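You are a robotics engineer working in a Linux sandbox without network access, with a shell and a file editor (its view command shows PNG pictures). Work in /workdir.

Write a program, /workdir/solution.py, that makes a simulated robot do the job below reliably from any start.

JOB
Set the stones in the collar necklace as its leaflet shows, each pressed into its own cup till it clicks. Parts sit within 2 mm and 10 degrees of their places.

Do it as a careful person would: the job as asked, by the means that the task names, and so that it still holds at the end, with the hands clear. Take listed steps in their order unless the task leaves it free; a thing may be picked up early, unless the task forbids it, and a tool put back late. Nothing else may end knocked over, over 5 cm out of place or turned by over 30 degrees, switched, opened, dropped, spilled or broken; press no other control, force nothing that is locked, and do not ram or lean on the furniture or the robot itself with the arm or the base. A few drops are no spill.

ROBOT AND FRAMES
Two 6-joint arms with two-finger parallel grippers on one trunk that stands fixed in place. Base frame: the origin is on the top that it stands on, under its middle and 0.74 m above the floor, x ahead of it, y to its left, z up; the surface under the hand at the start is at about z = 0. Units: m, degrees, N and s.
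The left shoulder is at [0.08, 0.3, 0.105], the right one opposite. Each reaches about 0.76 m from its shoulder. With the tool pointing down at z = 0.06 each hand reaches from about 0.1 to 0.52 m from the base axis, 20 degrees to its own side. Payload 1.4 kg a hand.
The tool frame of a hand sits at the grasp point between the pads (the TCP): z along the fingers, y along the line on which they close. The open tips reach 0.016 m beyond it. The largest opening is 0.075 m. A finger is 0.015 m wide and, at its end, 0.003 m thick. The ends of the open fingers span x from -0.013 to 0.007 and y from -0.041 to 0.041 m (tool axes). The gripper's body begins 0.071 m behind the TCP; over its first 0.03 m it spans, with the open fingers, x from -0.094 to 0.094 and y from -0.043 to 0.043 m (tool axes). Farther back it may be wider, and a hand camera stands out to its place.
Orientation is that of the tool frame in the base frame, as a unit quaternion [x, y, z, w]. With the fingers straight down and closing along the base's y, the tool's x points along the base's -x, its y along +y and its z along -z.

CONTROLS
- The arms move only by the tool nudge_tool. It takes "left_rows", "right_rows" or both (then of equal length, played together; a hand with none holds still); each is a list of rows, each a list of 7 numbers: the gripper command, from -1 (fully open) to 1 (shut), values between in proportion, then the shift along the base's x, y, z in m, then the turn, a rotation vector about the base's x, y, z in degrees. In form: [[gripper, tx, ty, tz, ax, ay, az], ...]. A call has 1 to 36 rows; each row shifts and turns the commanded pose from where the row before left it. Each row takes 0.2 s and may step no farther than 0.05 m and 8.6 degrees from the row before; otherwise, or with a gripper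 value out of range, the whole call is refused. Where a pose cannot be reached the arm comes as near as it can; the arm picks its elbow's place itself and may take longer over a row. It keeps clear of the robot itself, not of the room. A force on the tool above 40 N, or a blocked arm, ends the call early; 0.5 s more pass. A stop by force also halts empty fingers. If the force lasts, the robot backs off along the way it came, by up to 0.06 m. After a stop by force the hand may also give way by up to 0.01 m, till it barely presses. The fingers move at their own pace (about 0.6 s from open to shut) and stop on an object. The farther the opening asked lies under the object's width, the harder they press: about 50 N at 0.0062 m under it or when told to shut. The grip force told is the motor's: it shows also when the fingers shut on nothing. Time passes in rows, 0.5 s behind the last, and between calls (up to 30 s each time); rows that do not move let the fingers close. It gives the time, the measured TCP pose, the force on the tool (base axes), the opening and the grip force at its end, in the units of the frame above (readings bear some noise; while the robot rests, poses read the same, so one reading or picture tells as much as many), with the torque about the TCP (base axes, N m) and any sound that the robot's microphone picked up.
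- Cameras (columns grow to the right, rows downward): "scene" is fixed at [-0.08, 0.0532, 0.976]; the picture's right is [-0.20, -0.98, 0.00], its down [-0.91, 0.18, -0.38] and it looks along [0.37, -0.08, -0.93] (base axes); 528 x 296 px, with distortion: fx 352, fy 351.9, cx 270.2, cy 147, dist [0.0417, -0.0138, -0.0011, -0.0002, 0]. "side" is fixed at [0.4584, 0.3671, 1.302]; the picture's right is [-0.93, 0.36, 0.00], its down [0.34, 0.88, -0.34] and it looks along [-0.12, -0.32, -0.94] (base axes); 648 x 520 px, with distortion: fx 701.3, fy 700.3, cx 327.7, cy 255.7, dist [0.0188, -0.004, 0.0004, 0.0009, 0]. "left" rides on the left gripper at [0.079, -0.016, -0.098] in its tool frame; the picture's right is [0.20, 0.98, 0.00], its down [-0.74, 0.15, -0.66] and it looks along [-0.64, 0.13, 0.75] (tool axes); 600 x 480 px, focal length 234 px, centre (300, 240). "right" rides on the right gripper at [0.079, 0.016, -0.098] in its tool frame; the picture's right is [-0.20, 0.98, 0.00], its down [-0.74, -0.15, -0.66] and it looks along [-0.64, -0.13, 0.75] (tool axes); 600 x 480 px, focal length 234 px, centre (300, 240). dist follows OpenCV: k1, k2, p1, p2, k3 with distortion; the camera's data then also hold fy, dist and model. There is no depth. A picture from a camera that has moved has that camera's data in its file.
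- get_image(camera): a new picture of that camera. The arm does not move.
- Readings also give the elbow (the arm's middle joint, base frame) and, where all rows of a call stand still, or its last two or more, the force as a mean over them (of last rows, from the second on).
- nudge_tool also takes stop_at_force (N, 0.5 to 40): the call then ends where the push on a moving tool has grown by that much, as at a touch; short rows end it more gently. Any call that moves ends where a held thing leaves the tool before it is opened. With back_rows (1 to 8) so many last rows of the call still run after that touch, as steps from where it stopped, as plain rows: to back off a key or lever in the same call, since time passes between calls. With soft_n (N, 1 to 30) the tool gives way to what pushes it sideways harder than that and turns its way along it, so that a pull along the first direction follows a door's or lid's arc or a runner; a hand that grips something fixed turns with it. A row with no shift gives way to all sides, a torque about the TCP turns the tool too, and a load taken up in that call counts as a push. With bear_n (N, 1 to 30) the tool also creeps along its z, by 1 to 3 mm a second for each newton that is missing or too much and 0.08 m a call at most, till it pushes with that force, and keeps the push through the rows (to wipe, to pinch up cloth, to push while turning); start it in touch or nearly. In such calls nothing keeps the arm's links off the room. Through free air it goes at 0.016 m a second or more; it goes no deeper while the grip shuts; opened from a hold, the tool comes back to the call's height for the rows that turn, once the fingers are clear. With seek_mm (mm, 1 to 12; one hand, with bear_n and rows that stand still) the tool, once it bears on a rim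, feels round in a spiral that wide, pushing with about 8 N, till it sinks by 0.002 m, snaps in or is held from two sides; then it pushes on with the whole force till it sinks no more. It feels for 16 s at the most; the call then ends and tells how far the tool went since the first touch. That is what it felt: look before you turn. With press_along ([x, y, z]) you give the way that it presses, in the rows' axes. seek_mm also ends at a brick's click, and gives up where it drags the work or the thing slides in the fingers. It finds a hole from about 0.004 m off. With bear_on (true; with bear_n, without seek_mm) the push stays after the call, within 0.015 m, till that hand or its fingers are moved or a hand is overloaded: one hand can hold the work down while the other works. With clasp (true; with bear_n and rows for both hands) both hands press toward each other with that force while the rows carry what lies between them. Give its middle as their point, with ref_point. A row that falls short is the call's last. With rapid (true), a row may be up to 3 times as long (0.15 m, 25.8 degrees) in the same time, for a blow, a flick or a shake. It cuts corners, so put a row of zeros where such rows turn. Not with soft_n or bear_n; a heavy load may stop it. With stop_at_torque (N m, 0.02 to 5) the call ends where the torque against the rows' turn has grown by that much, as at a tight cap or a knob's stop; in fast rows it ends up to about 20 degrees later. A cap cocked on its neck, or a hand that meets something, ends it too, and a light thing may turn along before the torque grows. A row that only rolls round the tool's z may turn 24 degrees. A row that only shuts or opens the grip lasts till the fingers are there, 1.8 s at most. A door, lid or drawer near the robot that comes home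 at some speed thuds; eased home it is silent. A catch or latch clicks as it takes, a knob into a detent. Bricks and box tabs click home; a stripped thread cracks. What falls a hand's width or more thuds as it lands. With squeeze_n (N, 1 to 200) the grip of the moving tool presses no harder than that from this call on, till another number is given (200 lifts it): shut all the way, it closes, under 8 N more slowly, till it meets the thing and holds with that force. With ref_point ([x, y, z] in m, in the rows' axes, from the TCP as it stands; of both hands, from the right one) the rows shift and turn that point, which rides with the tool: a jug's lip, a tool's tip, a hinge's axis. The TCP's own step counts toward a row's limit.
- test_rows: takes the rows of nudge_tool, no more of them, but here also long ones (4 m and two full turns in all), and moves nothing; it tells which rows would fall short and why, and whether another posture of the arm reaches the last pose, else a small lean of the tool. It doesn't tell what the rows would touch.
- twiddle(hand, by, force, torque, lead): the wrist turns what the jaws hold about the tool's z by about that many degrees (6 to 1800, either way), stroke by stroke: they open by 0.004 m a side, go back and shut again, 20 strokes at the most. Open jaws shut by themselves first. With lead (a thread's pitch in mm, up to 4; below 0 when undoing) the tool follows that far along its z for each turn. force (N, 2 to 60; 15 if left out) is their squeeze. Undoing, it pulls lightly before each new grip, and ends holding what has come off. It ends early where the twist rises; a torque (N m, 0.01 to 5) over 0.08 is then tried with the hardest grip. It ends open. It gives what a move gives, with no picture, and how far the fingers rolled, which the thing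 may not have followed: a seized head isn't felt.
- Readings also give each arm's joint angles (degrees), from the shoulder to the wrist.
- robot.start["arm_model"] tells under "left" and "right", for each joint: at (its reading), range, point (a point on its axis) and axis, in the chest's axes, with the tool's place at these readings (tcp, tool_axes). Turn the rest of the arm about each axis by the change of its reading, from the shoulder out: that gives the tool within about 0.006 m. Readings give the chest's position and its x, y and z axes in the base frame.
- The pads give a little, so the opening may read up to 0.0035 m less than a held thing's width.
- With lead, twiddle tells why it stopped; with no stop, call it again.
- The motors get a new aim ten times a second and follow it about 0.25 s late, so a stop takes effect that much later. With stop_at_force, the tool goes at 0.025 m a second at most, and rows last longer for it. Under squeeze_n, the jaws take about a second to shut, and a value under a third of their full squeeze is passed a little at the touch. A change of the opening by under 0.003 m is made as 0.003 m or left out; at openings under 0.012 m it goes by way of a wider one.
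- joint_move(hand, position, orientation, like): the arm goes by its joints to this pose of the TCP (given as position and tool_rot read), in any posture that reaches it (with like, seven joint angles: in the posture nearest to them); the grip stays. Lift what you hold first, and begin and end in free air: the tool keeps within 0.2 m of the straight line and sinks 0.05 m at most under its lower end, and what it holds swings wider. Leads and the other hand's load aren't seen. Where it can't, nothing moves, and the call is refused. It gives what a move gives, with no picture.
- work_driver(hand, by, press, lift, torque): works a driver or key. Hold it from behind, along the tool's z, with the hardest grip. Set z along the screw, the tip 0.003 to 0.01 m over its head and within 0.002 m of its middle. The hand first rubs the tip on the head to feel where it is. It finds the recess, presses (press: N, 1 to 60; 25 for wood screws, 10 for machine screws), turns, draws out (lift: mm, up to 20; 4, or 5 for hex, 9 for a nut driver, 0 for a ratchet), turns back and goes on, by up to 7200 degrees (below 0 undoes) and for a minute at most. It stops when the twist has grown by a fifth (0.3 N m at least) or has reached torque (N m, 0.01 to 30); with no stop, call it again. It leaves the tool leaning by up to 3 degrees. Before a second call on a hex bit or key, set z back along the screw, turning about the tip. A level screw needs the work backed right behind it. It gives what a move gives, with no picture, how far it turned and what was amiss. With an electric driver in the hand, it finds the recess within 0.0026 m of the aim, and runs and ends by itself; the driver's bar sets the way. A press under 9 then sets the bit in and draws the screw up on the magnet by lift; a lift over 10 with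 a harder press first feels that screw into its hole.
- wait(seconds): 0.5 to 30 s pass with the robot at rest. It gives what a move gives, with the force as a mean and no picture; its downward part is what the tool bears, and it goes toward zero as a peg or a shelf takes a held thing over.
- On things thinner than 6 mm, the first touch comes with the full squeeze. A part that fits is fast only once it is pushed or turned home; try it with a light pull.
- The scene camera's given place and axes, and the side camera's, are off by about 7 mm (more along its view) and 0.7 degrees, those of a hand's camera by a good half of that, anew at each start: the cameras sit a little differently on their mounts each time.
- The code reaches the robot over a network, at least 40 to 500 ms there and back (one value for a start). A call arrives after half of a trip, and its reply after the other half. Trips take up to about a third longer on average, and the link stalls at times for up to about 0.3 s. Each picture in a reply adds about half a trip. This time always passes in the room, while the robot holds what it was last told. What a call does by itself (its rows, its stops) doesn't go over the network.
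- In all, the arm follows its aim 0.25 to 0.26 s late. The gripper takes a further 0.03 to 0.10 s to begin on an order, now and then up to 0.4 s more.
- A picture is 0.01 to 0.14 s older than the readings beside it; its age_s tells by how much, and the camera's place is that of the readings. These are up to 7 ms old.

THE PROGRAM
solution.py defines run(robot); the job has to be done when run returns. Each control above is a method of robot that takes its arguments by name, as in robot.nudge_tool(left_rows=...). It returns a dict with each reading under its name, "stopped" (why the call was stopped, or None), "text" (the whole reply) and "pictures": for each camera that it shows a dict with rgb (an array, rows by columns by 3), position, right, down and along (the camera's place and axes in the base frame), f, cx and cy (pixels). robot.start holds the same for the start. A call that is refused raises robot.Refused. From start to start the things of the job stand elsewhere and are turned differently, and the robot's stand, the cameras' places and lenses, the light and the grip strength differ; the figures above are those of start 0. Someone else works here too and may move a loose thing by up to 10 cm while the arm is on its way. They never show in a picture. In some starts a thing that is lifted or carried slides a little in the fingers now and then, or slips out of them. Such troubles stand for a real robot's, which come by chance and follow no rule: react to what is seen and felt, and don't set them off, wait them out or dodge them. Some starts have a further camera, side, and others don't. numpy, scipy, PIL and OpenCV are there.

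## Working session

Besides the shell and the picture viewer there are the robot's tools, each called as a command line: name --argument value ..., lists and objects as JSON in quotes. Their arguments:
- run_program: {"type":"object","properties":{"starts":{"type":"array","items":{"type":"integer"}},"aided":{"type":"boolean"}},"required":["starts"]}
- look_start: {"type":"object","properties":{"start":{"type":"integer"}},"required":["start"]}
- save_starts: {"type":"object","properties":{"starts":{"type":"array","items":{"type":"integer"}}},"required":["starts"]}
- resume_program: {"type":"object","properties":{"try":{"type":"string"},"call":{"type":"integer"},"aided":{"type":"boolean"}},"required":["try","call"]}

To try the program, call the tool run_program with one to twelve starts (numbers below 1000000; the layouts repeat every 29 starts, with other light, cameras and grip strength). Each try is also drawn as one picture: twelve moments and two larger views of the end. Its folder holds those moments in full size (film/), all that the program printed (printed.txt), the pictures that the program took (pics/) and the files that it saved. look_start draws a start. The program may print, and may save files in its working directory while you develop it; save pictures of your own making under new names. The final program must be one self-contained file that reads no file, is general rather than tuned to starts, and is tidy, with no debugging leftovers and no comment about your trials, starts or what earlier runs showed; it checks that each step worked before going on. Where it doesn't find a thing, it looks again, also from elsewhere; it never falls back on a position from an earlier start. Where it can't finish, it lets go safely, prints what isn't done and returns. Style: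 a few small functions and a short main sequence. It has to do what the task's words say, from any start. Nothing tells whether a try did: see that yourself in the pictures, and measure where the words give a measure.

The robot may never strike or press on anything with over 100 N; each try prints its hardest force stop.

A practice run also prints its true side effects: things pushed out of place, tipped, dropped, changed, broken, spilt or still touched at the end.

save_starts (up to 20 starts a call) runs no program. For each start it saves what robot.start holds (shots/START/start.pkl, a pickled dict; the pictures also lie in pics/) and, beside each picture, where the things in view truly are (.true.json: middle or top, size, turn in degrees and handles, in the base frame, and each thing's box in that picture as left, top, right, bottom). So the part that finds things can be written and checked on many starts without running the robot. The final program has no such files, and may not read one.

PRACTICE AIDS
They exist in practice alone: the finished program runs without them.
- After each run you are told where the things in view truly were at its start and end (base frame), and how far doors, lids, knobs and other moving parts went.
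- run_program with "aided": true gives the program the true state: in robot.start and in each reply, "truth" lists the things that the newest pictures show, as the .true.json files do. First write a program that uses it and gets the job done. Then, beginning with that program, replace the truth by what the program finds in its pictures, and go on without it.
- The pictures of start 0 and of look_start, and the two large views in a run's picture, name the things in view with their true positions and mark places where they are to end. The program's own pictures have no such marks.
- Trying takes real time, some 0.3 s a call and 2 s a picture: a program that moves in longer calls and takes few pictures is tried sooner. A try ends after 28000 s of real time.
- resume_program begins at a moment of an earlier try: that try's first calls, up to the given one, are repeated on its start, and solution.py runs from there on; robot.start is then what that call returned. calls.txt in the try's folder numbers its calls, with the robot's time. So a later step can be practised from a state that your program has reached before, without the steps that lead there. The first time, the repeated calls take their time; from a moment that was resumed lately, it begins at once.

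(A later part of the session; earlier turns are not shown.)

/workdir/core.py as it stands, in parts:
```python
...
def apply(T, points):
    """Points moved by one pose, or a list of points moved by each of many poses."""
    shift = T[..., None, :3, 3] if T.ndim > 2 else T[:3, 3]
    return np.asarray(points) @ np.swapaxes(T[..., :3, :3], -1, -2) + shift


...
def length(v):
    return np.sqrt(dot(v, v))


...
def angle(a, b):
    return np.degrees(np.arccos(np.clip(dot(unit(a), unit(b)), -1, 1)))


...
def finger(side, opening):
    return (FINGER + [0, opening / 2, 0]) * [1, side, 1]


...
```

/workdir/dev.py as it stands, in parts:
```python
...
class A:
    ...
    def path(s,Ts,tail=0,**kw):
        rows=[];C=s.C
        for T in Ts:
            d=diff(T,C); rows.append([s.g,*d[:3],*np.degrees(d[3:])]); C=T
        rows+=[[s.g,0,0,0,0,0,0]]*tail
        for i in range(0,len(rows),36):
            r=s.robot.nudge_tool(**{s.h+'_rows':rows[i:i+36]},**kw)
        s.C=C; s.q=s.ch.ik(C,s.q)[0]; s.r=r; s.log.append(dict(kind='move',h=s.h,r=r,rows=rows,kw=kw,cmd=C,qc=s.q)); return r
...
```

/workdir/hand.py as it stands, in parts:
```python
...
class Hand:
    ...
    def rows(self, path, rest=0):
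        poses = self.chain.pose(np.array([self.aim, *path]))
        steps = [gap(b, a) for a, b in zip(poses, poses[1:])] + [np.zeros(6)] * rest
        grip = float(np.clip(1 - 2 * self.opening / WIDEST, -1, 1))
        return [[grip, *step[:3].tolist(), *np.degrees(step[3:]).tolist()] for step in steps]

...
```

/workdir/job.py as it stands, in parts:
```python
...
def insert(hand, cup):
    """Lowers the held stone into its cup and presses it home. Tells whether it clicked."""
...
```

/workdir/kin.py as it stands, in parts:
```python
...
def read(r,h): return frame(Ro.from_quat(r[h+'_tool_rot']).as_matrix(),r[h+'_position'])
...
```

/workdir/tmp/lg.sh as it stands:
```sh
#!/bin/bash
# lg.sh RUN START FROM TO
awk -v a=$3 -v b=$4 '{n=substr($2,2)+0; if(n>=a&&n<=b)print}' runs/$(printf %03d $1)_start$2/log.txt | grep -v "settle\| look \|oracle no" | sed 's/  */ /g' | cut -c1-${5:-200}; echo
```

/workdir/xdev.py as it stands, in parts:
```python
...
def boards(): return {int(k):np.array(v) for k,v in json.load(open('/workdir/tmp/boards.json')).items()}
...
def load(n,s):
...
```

```bash
cd /workdir; grep -h HEARD runs/021_start*/log.txt | awk '{print $4,$5,$6}' | sort | uniq -c; cat > tmp/pr2.py <<'E'
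import sys,re; sys.path.insert(0,'/workdir')
from xdev import *
run=int(sys.argv[1]); rows=[]
for s in map(int,sys.argv[2].split(',')):
    V,E=load(run,s); L=open(f'/workdir/runs/{run:03d}_start{s}/log.txt').read().split('\n')
    for i,l in enumerate(L):
        m=re.search(r' touch (\d+) ',l)
        if not m: continue
        e=V[int(m[1])]; res=None; f=0
        for l2 in L[i+1:i+9]:
            if 'HEARD snap' in l2: res=True
            b=re.search(r'bear (\d+) ',l2)
            if b and int(b[1])>5: f=int(b[1])
            if 'check_hold' in l2 or 'insert' in l2: break
        if not f: continue
        T=e['tool']; tips=np.vstack([finger(k,e['width'])[0] for k in (1,-1)]); z=apply(T,tips)[:,2].min()
        S_=T@e['held'][1]; c=e['held'][0]; p=apply(S_,[4.7*MM*(c=='pink'),0,7.4*MM]); b=boards()[s%29]
        t=min([t for t in e['truth'] if t['name'].startswith(c) and 'stone' in t['name']],key=lambda t:length(np.array(t['centre'])-b-p))
        rows.append((z*1e3,s,int(m[1]),c,e['side'][0],S_[2,3]*1e3,angle(T[:3,2],-UP),t['tilt'],t['foot_top_z'],f,res))
rows.sort()
for r in rows:
    if not r[-1] or r[-2]>16 or r[0]<20.2: print('tipz %.1f s%d v%d %s %s base %.1f slant %.0f tilt %s %s f%d %s'%r)
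ok=[r[0] for r in rows if r[-1]]; print(len(rows),len(ok),np.percentile(ok,[0,10,25,50,75,100]))
E
python tmp/pr2.py 21 58,59,61,62,64,66,67,68
```

```text
      2 pop  
    105 snap  
tipz 18.8 s61 v118 teal l base 14.3 slant 11 tilt 0 [0.014, 0.029] f16 True
tipz 18.9 s67 v280 blue l base 13.6 slant 5 tilt 1 [0.014, 0.03] f30 None
tipz 19.0 s67 v275 blue l base 13.7 slant 5 tilt 1 [0.014, 0.03] f30 None
tipz 19.0 s67 v269 blue l base 14.1 slant 5 tilt 1 [0.014, 0.03] f30 None
tipz 19.0 s59 v244 blue r base 13.6 slant 11 tilt 1 [0.014, 0.03] f30 None
tipz 19.0 s66 v245 blue l base 13.5 slant 1 tilt 1 [0.014, 0.03] f16 True
tipz 19.1 s67 v89 teal l base 14.5 slant 21 tilt 2 [0.014, 0.03] f30 None
tipz 19.2 s58 v246 blue l base 14.1 slant 1 tilt 1 [0.014, 0.03] f30 None
tipz 19.2 s67 v75 teal l base 14.2 slant 20 tilt 1 [0.014, 0.029] f30 None
tipz 19.3 s58 v250 blue l base 13.7 slant 1 tilt 1 [0.014, 0.03] f30 None
tipz 19.3 s67 v82 teal l base 14.2 slant 20 tilt 2 [0.014, 0.03] f30 None
tipz 19.3 s59 v205 pink r base 13.8 slant 25 tilt 1 [0.014, 0.03] f30 None
tipz 19.5 s64 v162 green r base 14.1 slant 1 tilt 1 [0.014, 0.029] f10 True
tipz 19.5 s68 v146 purple l base 14.1 slant 16 tilt 1 [0.014, 0.029] f16 True
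tipz 19.5 s58 v96 red l base 13.6 slant 1 tilt 1 [0.014, 0.029] f30 None
tipz 19.5 s58 v103 red l base 13.4 slant 1 tilt 0 [0.014, 0.029] f23 True
tipz 19.5 s67 v211 green l base 14.6 slant 1 tilt 1 [0.014, 0.029] f30 None
tipz 19.6 s59 v216 pink r base 13.9 slant 26 tilt 12 [0.012, 0.034] f30 None
tipz 19.6 s59 v135 purple l base 14.5 slant 1 tilt 0 [0.014, 0.029] f16 True
tipz 19.7 s62 v188 purple l base 14.0 slant 10 tilt 1 [0.014, 0.029] f16 True
tipz 19.8 s67 v223 green l base 14.8 slant 1 tilt 1 [0.014, 0.029] f30 None
tipz 19.8 s62 v264 blue l base 13.9 slant 1 tilt 1 [0.014, 0.03] f30 None
tipz 19.8 s68 v60 red l base 13.7 slant 1 tilt 1 [0.014, 0.029] f16 True
tipz 19.8 s67 v217 green l base 14.9 slant 1 tilt 1 [0.014, 0.029] f30 None
tipz 19.8 s62 v254 blue l base 14.1 slant 1 tilt 1 [0.014, 0.03] f30 None
tipz 19.9 s66 v209 green l base 14.2 slant 0 tilt 0 [0.014, 0.029] f16 True
tipz 19.9 s62 v261 blue l base 14.0 slant 1 tilt 1 [0.014, 0.03] f30 None
tipz 19.9 s59 v122 white r base 14.7 slant 5 tilt 0 [0.014, 0.029] f16 True
tipz 19.9 s62 v276 blue l base 14.5 slant 1 tilt 1 [0.014, 0.03] f23 True
tipz 19.9 s62 v164 white r base 14.7 slant 6 tilt 1 [0.014, 0.029] f16 True
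tipz 20.0 s66 v125 white r base 15.4 slant 10 tilt 0 [0.014, 0.029] f16 True
tipz 20.0 s68 v174 pink r base 14.1 slant 1 tilt 1 [0.014, 0.029] f16 True
tipz 20.0 s64 v69 teal l base 14.2 slant 1 tilt 0 [0.014, 0.029] f16 True
tipz 20.1 s58 v229 pink l base 14.0 slant 1 tilt 1 [0.014, 0.029] f16 True
tipz 20.1 s61 v233 blue r base 14.1 slant 1 tilt 4 [0.014, 0.031] f30 None
tipz 20.1 s68 v163 green r base 14.6 slant 1 tilt 1 [0.014, 0.029] f16 True
tipz 20.1 s67 v153 white r base 14.8 slant 1 tilt 1 [0.014, 0.029] f16 True
tipz 20.1 s61 v200 pink r base 13.9 slant 1 tilt 0 [0.014, 0.029] f16 True
tipz 20.2 s61 v107 teal l base 14.0 slant 10 tilt 0 [0.014, 0.029] f10 True
tipz 20.3 s68 v108 white r base 15.0 slant 16 tilt 1 [0.014, 0.029] f23 True
tipz 20.5 s59 v209 pink r base 14.7 slant 26 tilt 7 [0.013, 0.032] f30 None
tipz 20.9 s59 v253 blue r base 15.9 slant 12 tilt 2 [0.016, 0.032] f30 None
tipz 21.5 s59 v249 blue r base 16.4 slant 12 tilt 2 [0.016, 0.032] f30 None
tipz 22.3 s58 v270 blue l base 16.9 slant 7 tilt 3 [0.016, 0.032] f30 None
tipz 23.0 s61 v230 blue r base 16.7 slant 2 tilt 2 [0.016, 0.032] f30 None
tipz 23.0 s58 v291 blue l base 16.9 slant 2 tilt 2 [0.016, 0.033] f30 None
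tipz 23.4 s66 v150 white r base 17.3 slant 1 tilt 1 [0.017, 0.032] f30 None
130 104 [18.8 19.9 20.3 20.7 21.1 23.5]
```

```bash
cd /workdir && grep -B7 -A5 "HEARD pop" runs/021_start{59,61,62,64,66,67,68}/log.txt | grep -v "settle\| look " | sed 's/  */ /g' | cut -c1-190; tmp/lg.sh 21 58 182 200; tmp/lg.sh 21 61 80 95;  tmp/lg.sh 21 66 262 275; tmp/lg.sh 21 68 78 95
```

```text
runs/021_start62/log.txt- 1881 #793 touch 276 145 base [-51.7 1.8 14.5] F [2.7, -3.5, 4.4] blue [-51.7 1.9 21.9] tilt 0 yaw 179 | true[1. 0. 0.] tilt 1 yaw -91
runs/021_start62/log.txt- 1885 #794 bear 10 [3.99, -5.31, 10.44] [0.257, -0.0727, 0.0362]
runs/021_start62/log.txt- 1888 #795 bear 16 [3.52, -3.41, 15.05] [0.2567, -0.0724, 0.0346]
runs/021_start62/log.txt- 1892 #796 HEARD snap
runs/021_start62/log.txt- 1892 #796 bear 23 [2.77, -1.45, 21.54] [0.2565, -0.0727, 0.0337]
runs/021_start62/log.txt: 1896 #797 HEARD pop
runs/021_start62/log.txt- 1896 #797 bear 1 [-3.33, 6.87, 7.83] [0.257, -0.0725, 0.0353]
runs/021_start62/log.txt- 1896 #797 insert: True
runs/021_start62/log.txt- 1898 #798 HEARD snap
runs/021_start62/log.txt- 1900 #799 let_go: blue [-52.3 0.7 19.7] tilt 2 slant 1
runs/021_start62/log.txt- 1902 #800 seat: True SET
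 352 #183 still_there: True 71 49 red [ 149.4 -150.1 7.4] tilt 0 yaw -0 | true[-0. 0. 1.] tilt 0 yaw -71
 377 #194 shut 0.0144
 379 #195 pick: True width 0.0144 held [ 2. 0. 12.3]
 379 #195 insert cup [-9.8 30.5 13.4] collar [-0. 0.2]
 379 #195 insert: False
 379 #195 seat: False NOT SET
 379 #195 put_down 
 379 #196 check_hold: True 77 49 held [ 1.4 -0.1 12.5] axis [-0.17, -0.0, -0.98] F [-5.6, -1.1, -2.7] base [ 151.2 -150. 36. ] red [ 151.2 -150. 43.4] tilt 0 yaw -0 | true[-1. 0. 1.] tilt 0 yaw -71

 147 #80 fit_stone: [(29, 39), (30, 124), (31, 141)] score 0.37 lead 0.02 match 0.75 teal [150.2 -60.3 7.3] tilt 0 yaw -32 | true[ 1. -1. 1.] tilt 0 yaw -75
 158 #84 fit_stone: [(29, 39), (30, 124), (31, 141), (32, 53), (33, 121)] score 0.39 lead 0.07 match 0.74 teal [150.7 -61.1 7.5] tilt 0 yaw 143 | true[0. 0. 0.] tilt 0 yaw -75
 158 #84 inspect: right True
 158 #84 plan_grasp: reach 0.47 slant 10 lean -0 w 16.0 tip [-2.4 -1.5 6.7] q [33. 50. 55. 64. 94. 38.]
 162 #86 still_there: True 34 55 teal [151.4 -60.9 7.4] tilt 0 yaw 143 | true[-0. -0. 1.] tilt 0 yaw -75

 543 #262 fit_stone: [(96, 68), (97, 27), (98, 55)] score 0.48 lead 0.16 match 0.96 teal [122.1 184.4 18. ] tilt 0 yaw -2 | true[-0. -0. -0.] tilt 0 yaw 168
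 543 #262 inspect: left True
 543 #262 plan_grasp: reach 0.44 slant 5 lean 0 w 16.0 tip [-0. -0.1 6.2] q [ 25. 38. 76. 65. 94. -97.]
 551 #264 still_there: True 99 56 teal [121.9 183.2 18.1] tilt 0 yaw -2 | true[ 0. 1. -0.] tilt 0 yaw 168
 575 #275 shut 0.0141

 136 #82 fit_stone: [(29, 111), (30, 34), (31, 84)] score 0.43 lead 0.07 match 0.78 teal [150.7 117.5 7.5] tilt 0 yaw 6 | true[0. 0. 0.] tilt 0 yaw 22
 136 #82 inspect: left True
 136 #82 plan_grasp: reach 0.46 slant 10 lean 0 w 16.0 tip [ 2.8 -0.6 6.7] q [19. 47. 61. 59. 91. 12.]
 141 #84 still_there: True 32 44 teal [151.4 117.6 7.4] tilt 0 yaw 6 | true[-0. 0. 1.] tilt 0 yaw 22
 164 #95 shut 0.0145
```

```bash
cd /workdir && tmp/lg.sh 21 59 675 765 170;  tmp/lg.sh 21 58 735 760 170
```

```text
 1144 #689 fit_stone: [(194, 23), (195, 40), (196, 69)] score 0.42 lead 0.11 match 0.87 pink [-193.9 -165. 7.6] tilt 0 yaw 94 | true[-0. -1. 0.] tilt 0 yaw 5
 1144 #689 inspect: right True
 1144 #694 plan_grasp: reach 0.13 slant 25 lean 0 w 18.7 tip [-1.7 1. 8.2] q [ 63. 9. 129. 67. 92. 1.]
 1150 #696 still_there: True 197 69 pink [-193.9 -165.7 7.7] tilt 0 yaw 94 | true[-0. -0. 0.] tilt 0 yaw 5
 1160 #701 shut 0.0175
 1162 #702 pick: True width 0.0175 held [-3.3 1. 15.2]
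 1162 #702 insert cup [-99. 0. 13.4] collar [ 0.4 -0.1]
 1166 #705 check_hold: True 200 153 held [-2.9 0.8 15. ] axis [0.42, 0.01, -0.91] F [-4.3, -2.0, -0.4] base [-99.6 1. 42.9] pink [-94.8 1.1 50.2] tilt 1 yaw 0 | true[-0. 
 1187 #715 touch 205 141 base [-98.5 -0.6 13.8] F [0.9, 0.1, 5.0] pink [-93.8 -0.6 21.3] tilt 1 yaw 1 | true[-0. -0. 1.] tilt 1 yaw -91
 1190 #716 bear 10 [1.29, -1.35, 9.79] [0.2156, -0.022, 0.0335]
 1193 #717 bear 16 [2.66, -3.46, 15.93] [0.2156, -0.0216, 0.0324]
 1196 #718 bear 23 [4.87, -5.51, 22.1] [0.2147, -0.0211, 0.0317]
 1199 #719 bear 30 [5.81, -7.31, 28.16] [0.2096, -0.0167, 0.0299]
 1203 #720 bear 1 [2.36, -2.92, 9.42] [0.2097, -0.0164, 0.033]
 1206 #723 check_hold: True 206 124 held [-4. 0.7 14.8] axis [0.42, 0.01, -0.91] F [-3.0, -1.3, -2.0] base [-103.1 -0.4 33.2] pink [-98.3 -0.2 40.6] tilt 1 yaw 0 | true[ 
 1219 #729 touch 209 167 base [-98.2 -3.9 14.7] F [2.0, 0.0, 3.8] pink [-93.4 -3.9 22.1] tilt 1 yaw 1 | true[ 2. -2. -0.] tilt 7 yaw -90
 1222 #730 bear 10 [1.36, -1.46, 9.79] [0.2176, -0.0266, 0.0336]
 1225 #731 bear 16 [2.67, -3.16, 15.79] [0.2169, -0.0262, 0.0325]
 1228 #732 bear 23 [4.43, -5.22, 22.17] [0.2161, -0.0253, 0.0316]
 1231 #733 bear 30 [4.41, -6.5, 28.1] [0.2108, -0.0215, 0.0295]
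 1235 #734 bear 1 [1.78, -2.7, 9.52] [0.2124, -0.0207, 0.033]
 1238 #737 check_hold: True 210 146 held [-3.9 0.7 14.8] axis [0.42, 0.01, -0.91] F [-1.8, -0.8, -3.4] base [-100.8 -4.7 33.7] pink [-96. -4.6 41. ] tilt 1 yaw 0 | true[ 
 1262 #749 touch 216 125 base [-98.8 -2.8 13.9] F [1.8, 0.2, 4.6] pink [-94.1 -2.8 21.3] tilt 1 yaw 1 | true[ 4. -3. 2.] tilt 12 yaw -89
 1266 #750 bear 10 [2.62, -0.94, 9.94] [0.218, -0.0267, 0.0339]
 1268 #751 bear 16 [3.31, -3.42, 15.54] [0.2173, -0.0258, 0.0326]
 1271 #752 bear 23 [4.63, -5.43, 21.94] [0.2164, -0.0245, 0.0315]
 1274 #753 bear 30 [4.82, -6.33, 28.07] [0.2118, -0.0212, 0.0295]
 1278 #754 bear 1 [2.07, -2.79, 9.64] [0.2132, -0.0209, 0.033]
 1281 #756 insert: False
 1281 #756 seat: False NOT SET
 1281 #756 put_down 
 1281 #757 check_hold: True 217 147 held [-3.9 0.6 14.8] axis [0.43, 0.02, -0.9] F [-0.5, -0.1, -3.8] base [-101. -4.5 33.2] pink [-96.2 -4.4 40.6] tilt 1 yaw 0 | true[ 4
 1292 #762 let_go: pink [ -0.9 -158.6 18.4] tilt 0 slant 26
 1292 #762 advance: True
 1292 #762 advance ======== pink [-99. 0.] 0 from pink [ -0.9 -158.6 18.4]

 1609 #736 fit_stone: [(253, 89), (254, 44), (255, 26)] score 0.45 lead 0.09 match 0.97 blue [-102.8 138.4 18.3] tilt 0 yaw 22 | true[ 3. -1. -0.] tilt 0 yaw -70
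 1609 #736 inspect: left True
 1609 #736 plan_grasp: reach 0.27 slant 5 lean -0 w 21.6 tip [-0.1 0. 6.2] q [ 38. 6. 120. 52. 96. 62.]
 1615 #738 still_there: True 256 167 blue [-102.4 138.5 18.4] tilt 0 yaw 23 | true[ 2. -2. -0.] tilt 0 yaw -70
 1626 #743 shut 0.0204
 1629 #744 pick: True width 0.0204 held [-0.2 0. 14.3]
 1629 #744 insert cup [-53. 0. 13.4] collar [ 1.9 -1.1]
 1631 #746 check_hold: True 259 207 held [ 0.6 0.2 14.4] axis [-0.09, -0.0, -1.0] F [-4.3, 5.7, -1.7] base [-49.7 0.2 39.2] blue [-49.7 0.2 46.6] tilt 0 yaw 2 | true[ 3. 
 1646 #752 touch 262 154 base [-50.3 -2.9 17.3] F [1.3, -1.8, 6.0] blue [-50.4 -2.9 24.7] tilt 1 yaw 1 | true[ 3. -1. -1.] tilt 2 yaw -92
 1649 #755 check_hold: True 263 188 held [ 0.5 0.3 14.6] axis [-0.1, -0.0, -1.0] F [-3.3, 3.0, -2.7] base [-51.8 -0.9 36.6] blue [-51.8 -1. 44. ] tilt 1 yaw 1 | true[ 3. 
```

```bash
cd /workdir && wc -l core.py stones.py survey.py hand.py job.py xdev.py && cat core.py
```

```text
  555 core.py
  230 stones.py
   63 survey.py
  275 hand.py
  355 job.py
  127 xdev.py
 1605 total
import cv2
import numpy as np
from scipy.interpolate import CubicSpline
from scipy.spatial.transform import Rotation

MM = 1e-3
UP = np.array([0.0, 0.0, 1.0])


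# ---------------------------------------------------------------- geometry

def rot(vectors):
    vectors = np.asarray(vectors, float)
    return Rotation.from_rotvec(np.nan_to_num(vectors).reshape(-1, 3)).as_matrix().reshape(vectors.shape + (3,))


def frame(R=np.eye(3), p=(0, 0, 0)):
    T = np.zeros(np.broadcast_shapes(np.shape(R)[:-2], np.shape(p)[:-1]) + (4, 4))
    T[..., :3, :3], T[..., :3, 3], T[..., 3, 3] = R, p, 1
    return T


def small(x):
    """The pose given by a shift and a rotation vector."""
    return frame(rot(x[3:6]), x[:3])


def turned(R, vectors):
    return (R @ np.asarray(vectors)[..., None])[..., 0]


def inv(T):
    back = np.swapaxes(T[..., :3, :3], -1, -2)
    return frame(back, -turned(back, T[..., :3, 3]))


def apply(T, points):
    """Points moved by one pose, or a list of points moved by each of many poses."""
    shift = T[..., None, :3, 3] if T.ndim > 2 else T[:3, 3]
    return np.asarray(points) @ np.swapaxes(T[..., :3, :3], -1, -2) + shift


def gap(A, B):
    """Shift and rotation vector that lead from pose B to pose A."""
    return np.r_[A[:3, 3] - B[:3, 3], Rotation.from_matrix(A[:3, :3] @ B[:3, :3].T).as_rotvec()]


def moved(T, shift=(0, 0, 0), turn=(0, 0, 0)):
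    return frame(rot(turn) @ T[..., :3, :3], T[..., :3, 3] + shift)


def dot(a, b):
    return np.einsum('...i,...i', a, b)


def length(v):
    return np.sqrt(dot(v, v))


def swing(axis, a, b):
    """The angle about an axis that leads from a to b."""
    return np.arctan2(dot(axis, np.cross(a, b)), dot(a, b) - dot(axis, a) * dot(axis, b))


def unit(v):
    return v / np.maximum(np.linalg.norm(v, axis=-1, keepdims=True), 1e-12)


def angle(a, b):
    return np.degrees(np.arccos(np.clip(dot(unit(a), unit(b)), -1, 1)))


def circle(degrees):
    a = np.radians(degrees)
    return np.stack([np.cos(a), np.sin(a)], -1)


def at_height(points, z):
    return np.c_[points, np.broadcast_to(z, len(points))]


def combinations(*values):
    return [grid.ravel() for grid in np.meshgrid(*values, indexing='ij')]


def spun(degrees):
    return rot(np.radians(degrees)[..., None] * UP)


def pointing(p, yaw, tilt=0.0):
    """A tool pose, fingers down; tilt swings them toward the heading yaw, away from the camera."""
    R = spun(yaw) @ rot(np.radians(tilt)[..., None] * [0, -1, 0])
    return frame(R @ np.diag([-1.0, 1.0, -1.0]), p)


# ---------------------------------------------------------------- the kit
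# Poses are in the board's frame: origin on the table under its middle, x toward the leaflet.

BOARD_HALF = np.array([140, 260]) * MM
MAT_HALF = BOARD_HALF - 4.2 * MM
MAT_Z, BOARD_Z, PLATE_Z, RIM_Z = np.array([10, 10.6, 13.45, 17.15]) * MM
NECK = np.array([62 * MM, 0.0])
DISC_RADIUS = 58.4 * MM
PLATE_MIDDLE = np.array([-27 * MM, 0.0])
PLATE_RADII = np.array([88.94, 88.22, 86.68, 85.07, 84.07, 84.17, 85.37,
                        87.54, 90.43, 93.81, 97.5, 101.43, 105.47, 109]) * MM      # every 10 degrees

# The leaflet's steps: colour, and the cup's distance and bearing from the neck's middle.
LEAFLET = [
    [('teal', 78, 0), ('red', 78, 23), ('red', 78, -23), ('teal', 78, 46), ('teal', 78, -46),
     ('white', 78, 69), ('white', 78, -69)],
    [('purple', 116, 19), ('purple', 116, -19), ('green', 114, 38), ('green', 114, -38)],
    [('pink', 161, 0), ('blue', 115, 0)],
]
CUT = dict(white='round', teal='round', red='round', green='square', purple='square', blue='oval', pink='drop')


def cup_place(distance, bearing):
    return NECK - distance * MM * circle(-bearing)


def girdle(cut):
    """Points along a stone's outline as it sits in its cup, and their outward normals."""
    if cut == 'round':
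        normals = circle(np.arange(0, 360, 15))
        return 8 * MM * normals, normals
    if cut == 'oval':
        ring = circle(np.arange(0, 360, 11.25))
        return ring * [15 * MM, 11 * MM], unit(ring / [15, 11])
    if cut == 'square':
        normals = circle(np.repeat([45, 135, 225, 315], 5))
        along = np.tile(np.linspace(-5, 5, 5), 4)[:, None] * normals[:, ::-1] * [-1, 1]
        return (8.5 * normals + along) * MM, normals
    normals = circle(np.r_[[60] * 4, np.linspace(60, 300, 17), [300] * 4])
    along = np.r_[-12, -9, -6, -3, [0] * 17, 3, 6, 9, 12][:, None] * normals[:, ::-1] * [-1, 1]
    return (9.5 * normals + along) * MM, normals


def plate_outline():
    knots = np.arange(-120, 121, 10)
    radius = CubicSpline(knots, PLATE_RADII[np.abs(knots) // 10])
    bearings = np.arange(-118, 119, 2)
    points = PLATE_MIDDLE - radius(bearings)[:, None] * circle(bearings)
    return points, unit(np.gradient(points, axis=0)[:, ::-1] * [1, -1])


def kit_edges():
    """Edges of board and collar: point, way toward the dark side, facing, dark band's height, on the collar?"""
    parts = []

    def add(points, z, darker, facing=0, band=0.0, on_collar=1):
        darker = np.broadcast_to(darker, points.shape)
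        parts.append(np.c_[at_height(points, z), at_height(darker, 0), [[facing, band, on_collar]] * len(points)])

    for colour, *place in sum(LEAFLET, []):
        points, normals = girdle(CUT[colour])
        inner = cup_place(*place) + points + 0.27 * MM * normals
        add(inner, PLATE_Z, normals, -1, 3 * MM)
        add(inner + 2 * MM * normals, PLATE_Z, -normals, -1, 4 * MM)
        add(inner + 2 * MM * normals, RIM_Z, normals, 1, 4 * MM)
    points, normals = plate_outline()
    add(points, PLATE_Z, normals)
    normals = circle(np.linspace(110, 250, 40))
    add(NECK + DISC_RADIUS * normals, RIM_Z, normals, on_collar=0)
    for normal, count in (([1, 0], 70), ([-1, 0], 70), ([0, 1], 40), ([0, -1], 40)):
        along = np.linspace(-0.95, 0.95, count)[:, None] * np.abs(normal[::-1])
        add((normal + along) * MAT_HALF, MAT_Z, -np.array(normal), on_collar=0)
    return np.vstack(parts)


EDGES = kit_edges()


# ---------------------------------------------------------------- pictures

FOCAL, CENTRE, SIZE = 234.0, np.array([299.5, 239.5]), np.array([600, 480])


def project(camera, points):
    """Pixels of points in a hand camera at the given pose."""
    local = apply(inv(camera), points)
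    return local[..., :2] / np.maximum(local[..., 2:], 0.01) * FOCAL + CENTRE


def sample(image, pixels):
    u, v = pixels[..., 0].astype(np.float32), pixels[..., 1].astype(np.float32)
    return cv2.remap(image, u, v, cv2.INTER_CUBIC, borderMode=cv2.BORDER_REPLICATE)


def in_view(hidden, pixels, border=4):
    inside = ((pixels >= border) & (pixels < SIZE - border)).all(-1)
    u, v = np.moveaxis(np.clip(pixels, 0, SIZE - 1).astype(int), -1, 0)
    return inside & (hidden[v, u] == 0)


def find_steps(image, pixels, normals, reach):
    """How far along each normal the image falls most steeply, and by what share of its brightness."""
    if not len(pixels):
        return np.zeros(0), np.zeros(0)
    t = np.arange(-reach - 1, reach + 1.01, 0.5)
    line = pixels[:, None] + t[None, :, None] * normals[:, None]
    profile = sum(sample(image, line + k * normals[:, None, ::-1] * [1, -1]) for k in (-1, 0, 1)) / 3
    fall = profile[:, :-2] - profile[:, 2:]
    k, i = np.argmax(fall[:, 1:-1], 1) + 1, np.arange(len(pixels))
    a, b, c = fall[i, k - 1], fall[i, k], fall[i, k + 1]
    offset = t[k + 1] + 0.5 * np.clip(0.5 * (a - c) / np.minimum(a - 2 * b + c, -1e-6), -0.5, 0.5)
    return offset, np.where((b >= a) & (b >= c), b, 0) / (np.abs(profile[i, k + 1]) + 10)


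def picture_pose(picture):
    R = np.array([picture['right'], picture['down'], picture['along']]).T
    return frame(Rotation.from_matrix(R).as_matrix(), picture['position'])


def from_above(picture, points):
    """The colours that any camera's picture shows at base-frame points; zero outside it."""
    local = apply(inv(picture_pose(picture)), points)
    ray = local[..., :2] / np.maximum(local[..., 2:], 1e-3)
    ray *= 1 + picture.get('dist', [0])[0] * (ray ** 2).sum(-1, keepdims=True)
    u, v = np.moveaxis(ray * picture['f'] + [picture['cx'], picture['cy']], -1, 0).astype(np.float32)
    return cv2.remap(cv2.blur(picture['rgb'], (3, 3)), u, v, cv2.INTER_LINEAR).astype(np.float32)


def find_board(pictures):
    """The board's rough pose in the base frame: where a gold patch lies amid a dark oblong."""
    cell = 4 * MM
    grid = np.stack(np.meshgrid(np.arange(-0.05, 0.8, cell), np.arange(-0.7, 0.7, cell), [MAT_Z], indexing='ij'), -1)
    grid, gold, dark = grid[:, :, 0], 0, 0
    for picture in pictures:
        rgb = from_above(picture, grid)
        level = rgb.mean(2) / np.percentile(picture['rgb'].mean(2), 90)
        warmth = (rgb[..., 0] - rgb[..., 2]) / (rgb.sum(2) + 1)
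        gold = gold + ((warmth > 0.14) & (level > 0.45)).astype(np.float32)
        dark = dark + ((warmth < 0.1) & (level > 0.05) & (level < 0.5)).astype(np.float32)
    offsets = np.stack(np.meshgrid(*[np.arange(-80, 81) * cell] * 2, indexing='ij'), -1)
    best = (-np.inf, None)
    for yaw in np.radians(np.arange(-30, 31, 2)):
        local = offsets @ rot(yaw * UP)[:2, :2]
        collar = (np.linalg.norm(local - PLATE_MIDDLE, axis=2) < 0.088) | (np.linalg.norm(local - NECK, axis=2) < 0.06)
        board = (np.abs(local) < MAT_HALF).all(2)
        around = (np.abs(local) < MAT_HALF + 0.025).all(2) & ~board
        mat = board & ~collar
        score = (cv2.filter2D(gold, -1, 3 * collar - mat.astype(np.float32))
                 + cv2.filter2D(dark, -1, mat.astype(np.float32) - collar - 2 * around))
        k = np.unravel_index(np.argmax(score), score.shape)
        if score[k] > best[0]:
            best = (score[k], frame(rot(yaw * UP), grid[k] * [1, 1, 0]))
    return best[1]


# ---------------------------------------------------------------- an arm's joints

JOINTS = [0, 1, 3, 4, 5, 6]
SQUARED = np.radians([0, 25, 75, 80, 90, 0])
FARTHEST_SWING = np.radians(105)      # what stands behind the arms is not known


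class Chain:
    """An arm's nominal kinematics in the base frame: a turret, three parallel joints, a side joint and a roll."""

    def __init__(self, start, side):
        model, chest = start['arm_model'][side], np.array(start['chest position'])
        self.first = self.home = np.radians(model['at'])[JOINTS]
        self.limits = np.radians(model['range'])[JOINTS]
        self.limits[0] = np.clip(self.limits[0], -FARTHEST_SWING, FARTHEST_SWING)
        self.points = np.array(model['point'])[JOINTS] + chest
        self.axes = unit(np.array(model['axis'])[JOINTS])
        self.tool = frame(Rotation.from_matrix(np.array(model['tool_axes']).T).as_matrix(), model['tcp'] + chest)
        self.tool, self.points, self.axes = self.links(SQUARED)
        self.home = SQUARED
        self.wrist = self.points[5] + self.axes[5] * dot(self.points[4] - self.points[5], self.axes[5])

    def links(self, q):
        """The tool's pose, and a point and direction of each joint's axis."""
        R, p, points, axes = np.eye(3), np.zeros(3), [], []
        for j in range(6):
            axes.append(turned(R, self.axes[j]) + 0 * q[..., :1])
            points.append(turned(R, self.points[j]) + p + 0 * q[..., :1])
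            R = R @ rot(self.axes[j] * (q - self.home)[..., j, None])
            p = points[j] - turned(R, self.points[j])
        return frame(R, p) @ self.tool, np.stack(points, -2), np.stack(axes, -2)

    def pose(self, q):
        return self.links(q)[0]

    def solve(self, target):
        """The joint angles that give the target; NaN where it is out of reach."""
        (turret, across, _, _, side, roll), (foot, shoulder, elbow, knuckle) = self.axes, self.points[:4]
        motion = target @ inv(self.tool)
        wrist = turned(motion[..., :3, :3], self.wrist) + motion[..., :3, 3]
        q0 = swing(turret, self.wrist - foot, wrist - foot)
        back = rot(-q0[..., None] * turret)
        R, wrist = back @ motion[..., :3, :3], foot + turned(back, wrist - foot)
        pitch = swing(across, roll, turned(R, roll))
        pitched = rot(pitch[..., None] * across)
        R = np.swapaxes(pitched, -1, -2) @ R
        q4 = swing(side, roll, turned(R, roll))
        q5 = swing(roll, side, turned(rot(-q4[..., None] * side) @ R, side))
        span = wrist + turned(pitched, knuckle - self.wrist) - shoulder
        upper, fore = elbow - shoulder, knuckle - elbow
        bend = (dot(span, span) - dot(upper, upper) - dot(fore, fore)) / (2 * length(upper) * length(fore))
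        q2 = np.arccos(np.where(np.abs(bend) < 0.985, bend, np.nan)) - swing(across, upper, fore)
        q1 = swing(across, upper + turned(rot(q2[..., None] * across), fore), span)
        return self.home + np.stack([q0, q1, q2, pitch - q1 - q2, q4, q5], -1)

    def margin(self, q):
        """Degrees to the nearest joint limit."""
        return np.nan_to_num(np.degrees(np.minimum(q - self.limits[:, 0], self.limits[:, 1] - q).min(-1)), nan=-99)

    def slopes(self, q):
        """How far each joint moves the TCP per radian."""
        pose, points, axes = self.links(q)
        return np.cross(axes, pose[..., None, :3, 3] - points)

    def levers(self, q):
        """The lever arms of the hand's weight about the joints."""
        pose, points, axes = self.links(q)
        return np.cross(apply(pose, [[-0.04, 0, -0.11]]) - points, axes)[..., 2]


# ---------------------------------------------------------------- where a hand truly is

BASE, OFFSET, SAG, MOUNT, PLAY, COLLAR = (slice(0, 6), slice(6, 12), slice(12, 18), slice(18, 24),
                                          slice(24, 30), slice(30, 33))
PLAY_SPREAD = np.radians([0.2, 0.12, 0.12, 0.18, 0.18, 0.12])
PRIOR_SPREAD = np.r_[0.008, 0.008, 0.002, np.radians([0.15, 0.15, 1.5]), np.radians([1.5] * 6),
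                     np.radians([0.1, 2, 2, 8, 8, 0.1]), [4 * MM] * 3, np.radians([0.5] * 3),
                     PLAY_SPREAD, 0.3 * MM, 0.3 * MM, np.radians(0.2)]
JOLT_SPREAD = np.r_[MM, MM, 0, 0, 0, 0.003, np.zeros(24), MM, MM, 0.01]      # board and collar are loose
# A finger's tip, kink and root in the tool frame, from the pad's plane: inner front, outer front, inner back corner.
FINGER = np.array([[[6.2, -0.2, 15.38], [6.2, 2.68, 15.38], [-5.37, -0.26, 15.38]],
                   [[6.2, 0.8, -11.73], [6.21, 7.47, -11.73], [-29.55, 0.86, -11.73]],
                   [[6.5, 2.9, -45.0], [6.54, 21.21, -45.0], [-60.56, 3.23, -45.0]]]) * MM


def finger(side, opening):
    return (FINGER + [0, opening / 2, 0]) * [1, side, 1]


def finger_edges(mount, opening):
    """Points on the fingers' outline in the tool frame, and their image normals toward the dark."""
    points, normals = [], []
    for side in (1, -1):
        tip, kink, root = finger(side, opening)
        lines = [(tip[1], kink[1], 10), (kink[1], root[1], 12), (tip[0], tip[1], 3)]
        if side * mount[1, 3] < opening / 2 - 4 * MM:
            lines += [(kink[2], tip[2], 8), (root[2], kink[2], 10)]
        for a, b, count in lines:
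            t = np.linspace(0.15, 0.85, count) if count > 3 else np.full(count, 0.5)
            way = unit(np.diff(project(mount, np.array([a, b])), axis=0))
            points.append(a + t[:, None] * (b - a))
            normals.append(np.repeat(way[:, ::-1] * [-side, side], count, 0))
    return np.vstack(points), np.vstack(normals)


class Calibration:
    """Learns from pictures how an arm's readings relate to the board: a Kalman filter over edge offsets."""

    def __init__(self, chain, board, mount):
        self.chain, self.nominal_base, self.nominal_mount = chain, inv(board), mount
        self.x, self.P = np.zeros(len(PRIOR_SPREAD)), np.diag(PRIOR_SPREAD ** 2)
        self.lever_at_home = chain.levers(chain.home)

    def slack(self, q, x):
        return x[OFFSET] + x[SAG] * (self.chain.levers(q) - self.lever_at_home) + x[PLAY]

    def base(self, x):
        return small(x[BASE]) @ self.nominal_base

    def tool(self, q, x):
        return self.base(x) @ self.chain.pose(q + self.slack(q, x))

    def mount(self, x):
        return self.nominal_mount @ small(x[MOUNT])

    def camera(self, q, x):
        return self.tool(q, x) @ self.mount(x)

    @staticmethod
    def collar(x):
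        return frame(rot(x[COLLAR][2] * UP), np.r_[x[COLLAR][:2], 0])

    def joints(self, target):
        """The readings at which the tool is truly at the target."""
        q = self.chain.solve(inv(self.base(self.x)) @ target)
        return q - self.slack(q - self.slack(q, self.x), self.x)

    def slopes(self, pose, x):
        """How a pose that depends on the state changes with it, in the pose's own axes."""
        back = inv(pose(x))
        return np.array([gap(back @ pose(x + 1e-6 * e), np.eye(4)) / 1e-6 for e in np.eye(len(x))]).T

    def update(self, measure, P, reach, noise):
        """Fits the state to what measure(x, reach) finds, narrowing the search. Gives the state and its spread."""
        x, weight = self.x.copy(), np.linalg.inv(P)
        for reach in [r for r in (24, 16, 10, 6, 4) if r < reach] + [2.5, 2, 1.5]:
            offsets, J = measure(x, reach)
            scale, step = max(reach / 4, 0.4), np.zeros_like(x)
            for _ in range(6):
                w = 1 / (1 + ((offsets - J @ step) / scale) ** 2) / (noise * scale) ** 2
                H = weight + J.T * w @ J
                step = np.linalg.solve(H, J.T * w @ offsets - weight @ (x - self.x))
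            x += step
        return x, np.linalg.inv(H), np.abs(offsets - J @ step)

    def see_fingers(self, grey, opening):
        """Fits the camera's place on the hand to the fingers' outline. Tells whether that worked."""
        shades = 100 * np.log(grey / 20 + 1)

        def measure(x, reach):
            mount = self.mount(x)
            points, normals = finger_edges(mount, opening)
            offsets, falls = find_steps(shades if reach > 4 else grey, project(mount, points), normals, reach)
            J = pixel_slopes(mount, points, normals) @ self.slopes(self.mount, x)
            return offsets[falls > 0.12], J[falls > 0.12]

        x, P, errors = self.update(measure, self.P, 25 if self.P[MOUNT, MOUNT][0, 0] > 4e-6 else 7, 1.5)
        if (errors < 0.5).sum() < 35:
            return False
        self.x, self.P = x, P
        return True

    def see_kit(self, grey, hidden, q, loaded=False):
        """Fits the pose of this picture. Gives the state for it and the number of edge points that agree."""
        slopes = [self.slopes(lambda x: self.camera(q, x), self.x),
                  self.slopes(lambda x: inv(self.collar(x)) @ self.camera(q, x), self.x)]

        def edges(x, reach):
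            camera = self.camera(q, x)
            for on_collar, pose in enumerate((camera, inv(self.collar(x)) @ camera)):
                points, normals = visible_edges(EDGES[EDGES[:, 8] == on_collar], pose, hidden, reach)
                yield project(pose, points), normals, pixel_slopes(pose, points, normals) @ slopes[on_collar]

        def measure(x, reach):
            pixels, normals, J = (np.concatenate(part) for part in zip(*edges(x, reach)))
            offsets, falls = find_steps(grey, pixels, normals, reach)
            return offsets[falls > 0.1], J[falls > 0.1]

        J = np.vstack([part[2] for part in edges(self.x, 1.5)])
        for jolt in (0.1, 1, 4) if len(J) > 120 else (0.1,) if len(J) > 15 else ():
            P = self.P + np.diag((jolt * JOLT_SPREAD) ** 2)
            P[PLAY, PLAY] = np.diag((PLAY_SPREAD * (6 if loaded else 1)) ** 2)
            x, fitted, errors = self.update(measure, P, 2 + 4 * np.sqrt(np.median(dot(J @ P, J))), 1.5)
            agreeing = int((errors < 0.4).sum())
            if agreeing > 0.55 * len(J) and (x - self.x) @ np.linalg.solve(P, x - self.x) < 40:
                if not loaded:
                    self.x, self.P = x.copy(), fitted
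                    self.x[PLAY], self.P[PLAY, :], self.P[:, PLAY] = 0, 0, 0
                    self.P[PLAY, PLAY] = np.diag(PLAY_SPREAD ** 2)
                return x, agreeing
        return self.x.copy(), 0


def pixel_slopes(camera, points, normals):
    """How far the points' pixels move along the normals per shift and turn of the camera."""
    local = apply(inv(camera), points)
    depth = local[..., 2:]
    pull = FOCAL / depth * np.concatenate([normals, -dot(normals, local[..., :2])[..., None] / depth], -1)
    return np.concatenate([-pull, np.cross(pull, local)], -1)


def visible_edges(edges, camera, hidden, reach):
    """The edge points worth seeking in this view, and their image normals toward the dark."""
    points, darker, facing, band, on_collar = edges[:, :3], edges[:, 3:6], *edges[:, 6:].T
    pixels, sight = project(camera, points), camera[:3, 3] - points
    normals = unit(project(camera, points + 1e-4 * np.cross(darker, UP)) - pixels)[:, ::-1] * [1, -1]
    normals *= np.sign(((project(camera, points + 1e-4 * darker) - pixels) * normals).sum(1))[:, None]
    toward = (sight * darker).sum(1)
    width = np.abs(((project(camera, points + band[:, None] * UP) - pixels) * normals).sum(1))
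    wall = (facing * toward > 0) & (width > 2) & (reach < 3)
    outline = (facing == 0) & ((toward < 0) | (on_collar == 0) | (reach > 2))
    use = (wall | outline) & in_view(hidden, pixels) & (unit(sight)[:, 2] > 0.38) & (sight @ camera[:3, 2] < -0.03)
    return points[use], normals[use]


def covered(camera, solids, grow):
    """The pixels that convex solids cover."""
    mask = np.zeros(SIZE[::-1], np.uint8)
    for corners in solids:
        cv2.fillConvexPoly(mask, cv2.convexHull(np.rint(project(camera, corners)).astype(np.int32)), 1)
    return cv2.dilate(mask, cv2.getStructuringElement(cv2.MORPH_ELLIPSE, (2 * grow + 1,) * 2))


def hand_mask(mount, opening, grow=3):
    """The pixels that the gripper covers in its own camera."""
    parts = [np.array([[x, y, z] for x in (-0.09, 0.008) for y in (-0.068, 0.068) for z in (-0.06, -0.1)])]
    for side in (1, -1):
        tip, kink, root = finger(side, opening)
        parts += [np.r_[tip, kink], np.r_[kink, root, root + [0, side * 0.007, -0.02]]]
    return covered(mount, parts, grow)


def read_pose(reply, side):
    return frame(Rotation.from_quat(reply[side + '_tool_rot']).as_matrix(), reply[side + '_position'])


# ---------------------------------------------------------------- room to move

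LEAFLET_FOOT, LEAFLET_FACE = np.array([0.172, 0, 0]), np.array([-0.81, 0, 0.587])
BASKET = np.array([0, -0.55, 0]), np.array([0.25, 0.13, 0.09])
PINS = np.array([[-27, 99], [-27, -99]]) * MM
ARM_FEET = np.array([[0.06, 0.3, 0], [0.06, -0.3, 0]])
BODY = np.array([[x, y, z] for x in (-0.094, -0.05, 0) for y in (-0.043, 0, 0.043) for z in (-0.071, -0.101)]
                + [[x, y, z] for x in (0.05, 0.094) for y in (-0.03, 0.03) for z in (-0.071, -0.101, -0.125)]
                + [[x, y, z] for x in (-0.03, 0.015) for y in (-0.068, 0.068) for z in (-0.09, -0.13)])


def solid(*excess):
    """Distance to a solid, from how far a point lies beyond each pair of its faces."""
    return np.sqrt(sum(np.maximum(part, 0) ** 2 for part in excess)) + np.minimum(np.max(excess, 0), 0)


def box_distance(points, middle, half):
    return solid(*np.moveaxis(np.abs(points - middle) - half, -1, 0))


def post_distance(points, middle, radius, height):
    return solid(length(points[..., :2] - middle[:2]) - radius, points[..., 2] - height)


def plate_radius(points):
    x, y = np.moveaxis(points[..., :2] - PLATE_MIDDLE, -1, 0)
    return np.interp(np.degrees(np.arctan2(np.abs(y), -x)), np.arange(0, 131, 10), PLATE_RADII)


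def ground_distance(points, plate_z=PLATE_Z):
    """Distance to the table and to the board with the collar, taken as a flat plate."""
    return np.min([points[..., 2], box_distance(points, 0, np.r_[BOARD_HALF, BOARD_Z]),
                   post_distance(points, PLATE_MIDDLE, plate_radius(points), plate_z),
                   post_distance(points, NECK, DISC_RADIUS, RIM_Z)], 0)


def fixture_distance(points, board):
    """Distance to the leaflet, the basket, the camera's pole, the collar's holders and the arms' feet."""
    based = apply(board, points)
    return np.min([(points - LEAFLET_FOOT) @ LEAFLET_FACE, box_distance(points, *BASKET),
                   post_distance(based, np.zeros(2), 0.05, 1), post_distance(points, NECK, DISC_RADIUS, 0.02)]
                  + [post_distance(points, pin, 0.004, 0.025) for pin in PINS]
                  + [post_distance(based, foot, 0.04, 0.15) for foot in ARM_FEET]
                  + [box_distance(based, foot, [0.04, 0.1, 0.015]) for foot in ARM_FEET], 0)


def hand_skin():
    """Points on the shut hand in the tool frame, how they move as it opens, and the room that each is to have."""
    points, spread = [BODY], [0 * BODY]
    for side in (1, -1):
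        tip, kink, root = finger(side, 0)
        for inner, outer, back in np.r_[np.linspace(tip, kink, 6), np.linspace(kink, root, 3)[1:]]:
            points += [np.linspace(inner, back, 3), np.linspace(outer, back + [0, side * 3 * MM, 0], 3)]
            spread += [[[0, side / 2, 0]] * 6]
    points = np.vstack(points)
    return points, np.vstack(spread), 1.2 * MM + 0.07 * length(points[:, ::2] - FINGER[0, :, ::2].mean(0))


HAND, HAND_SPREAD, HAND_ROOM = hand_skin()
```

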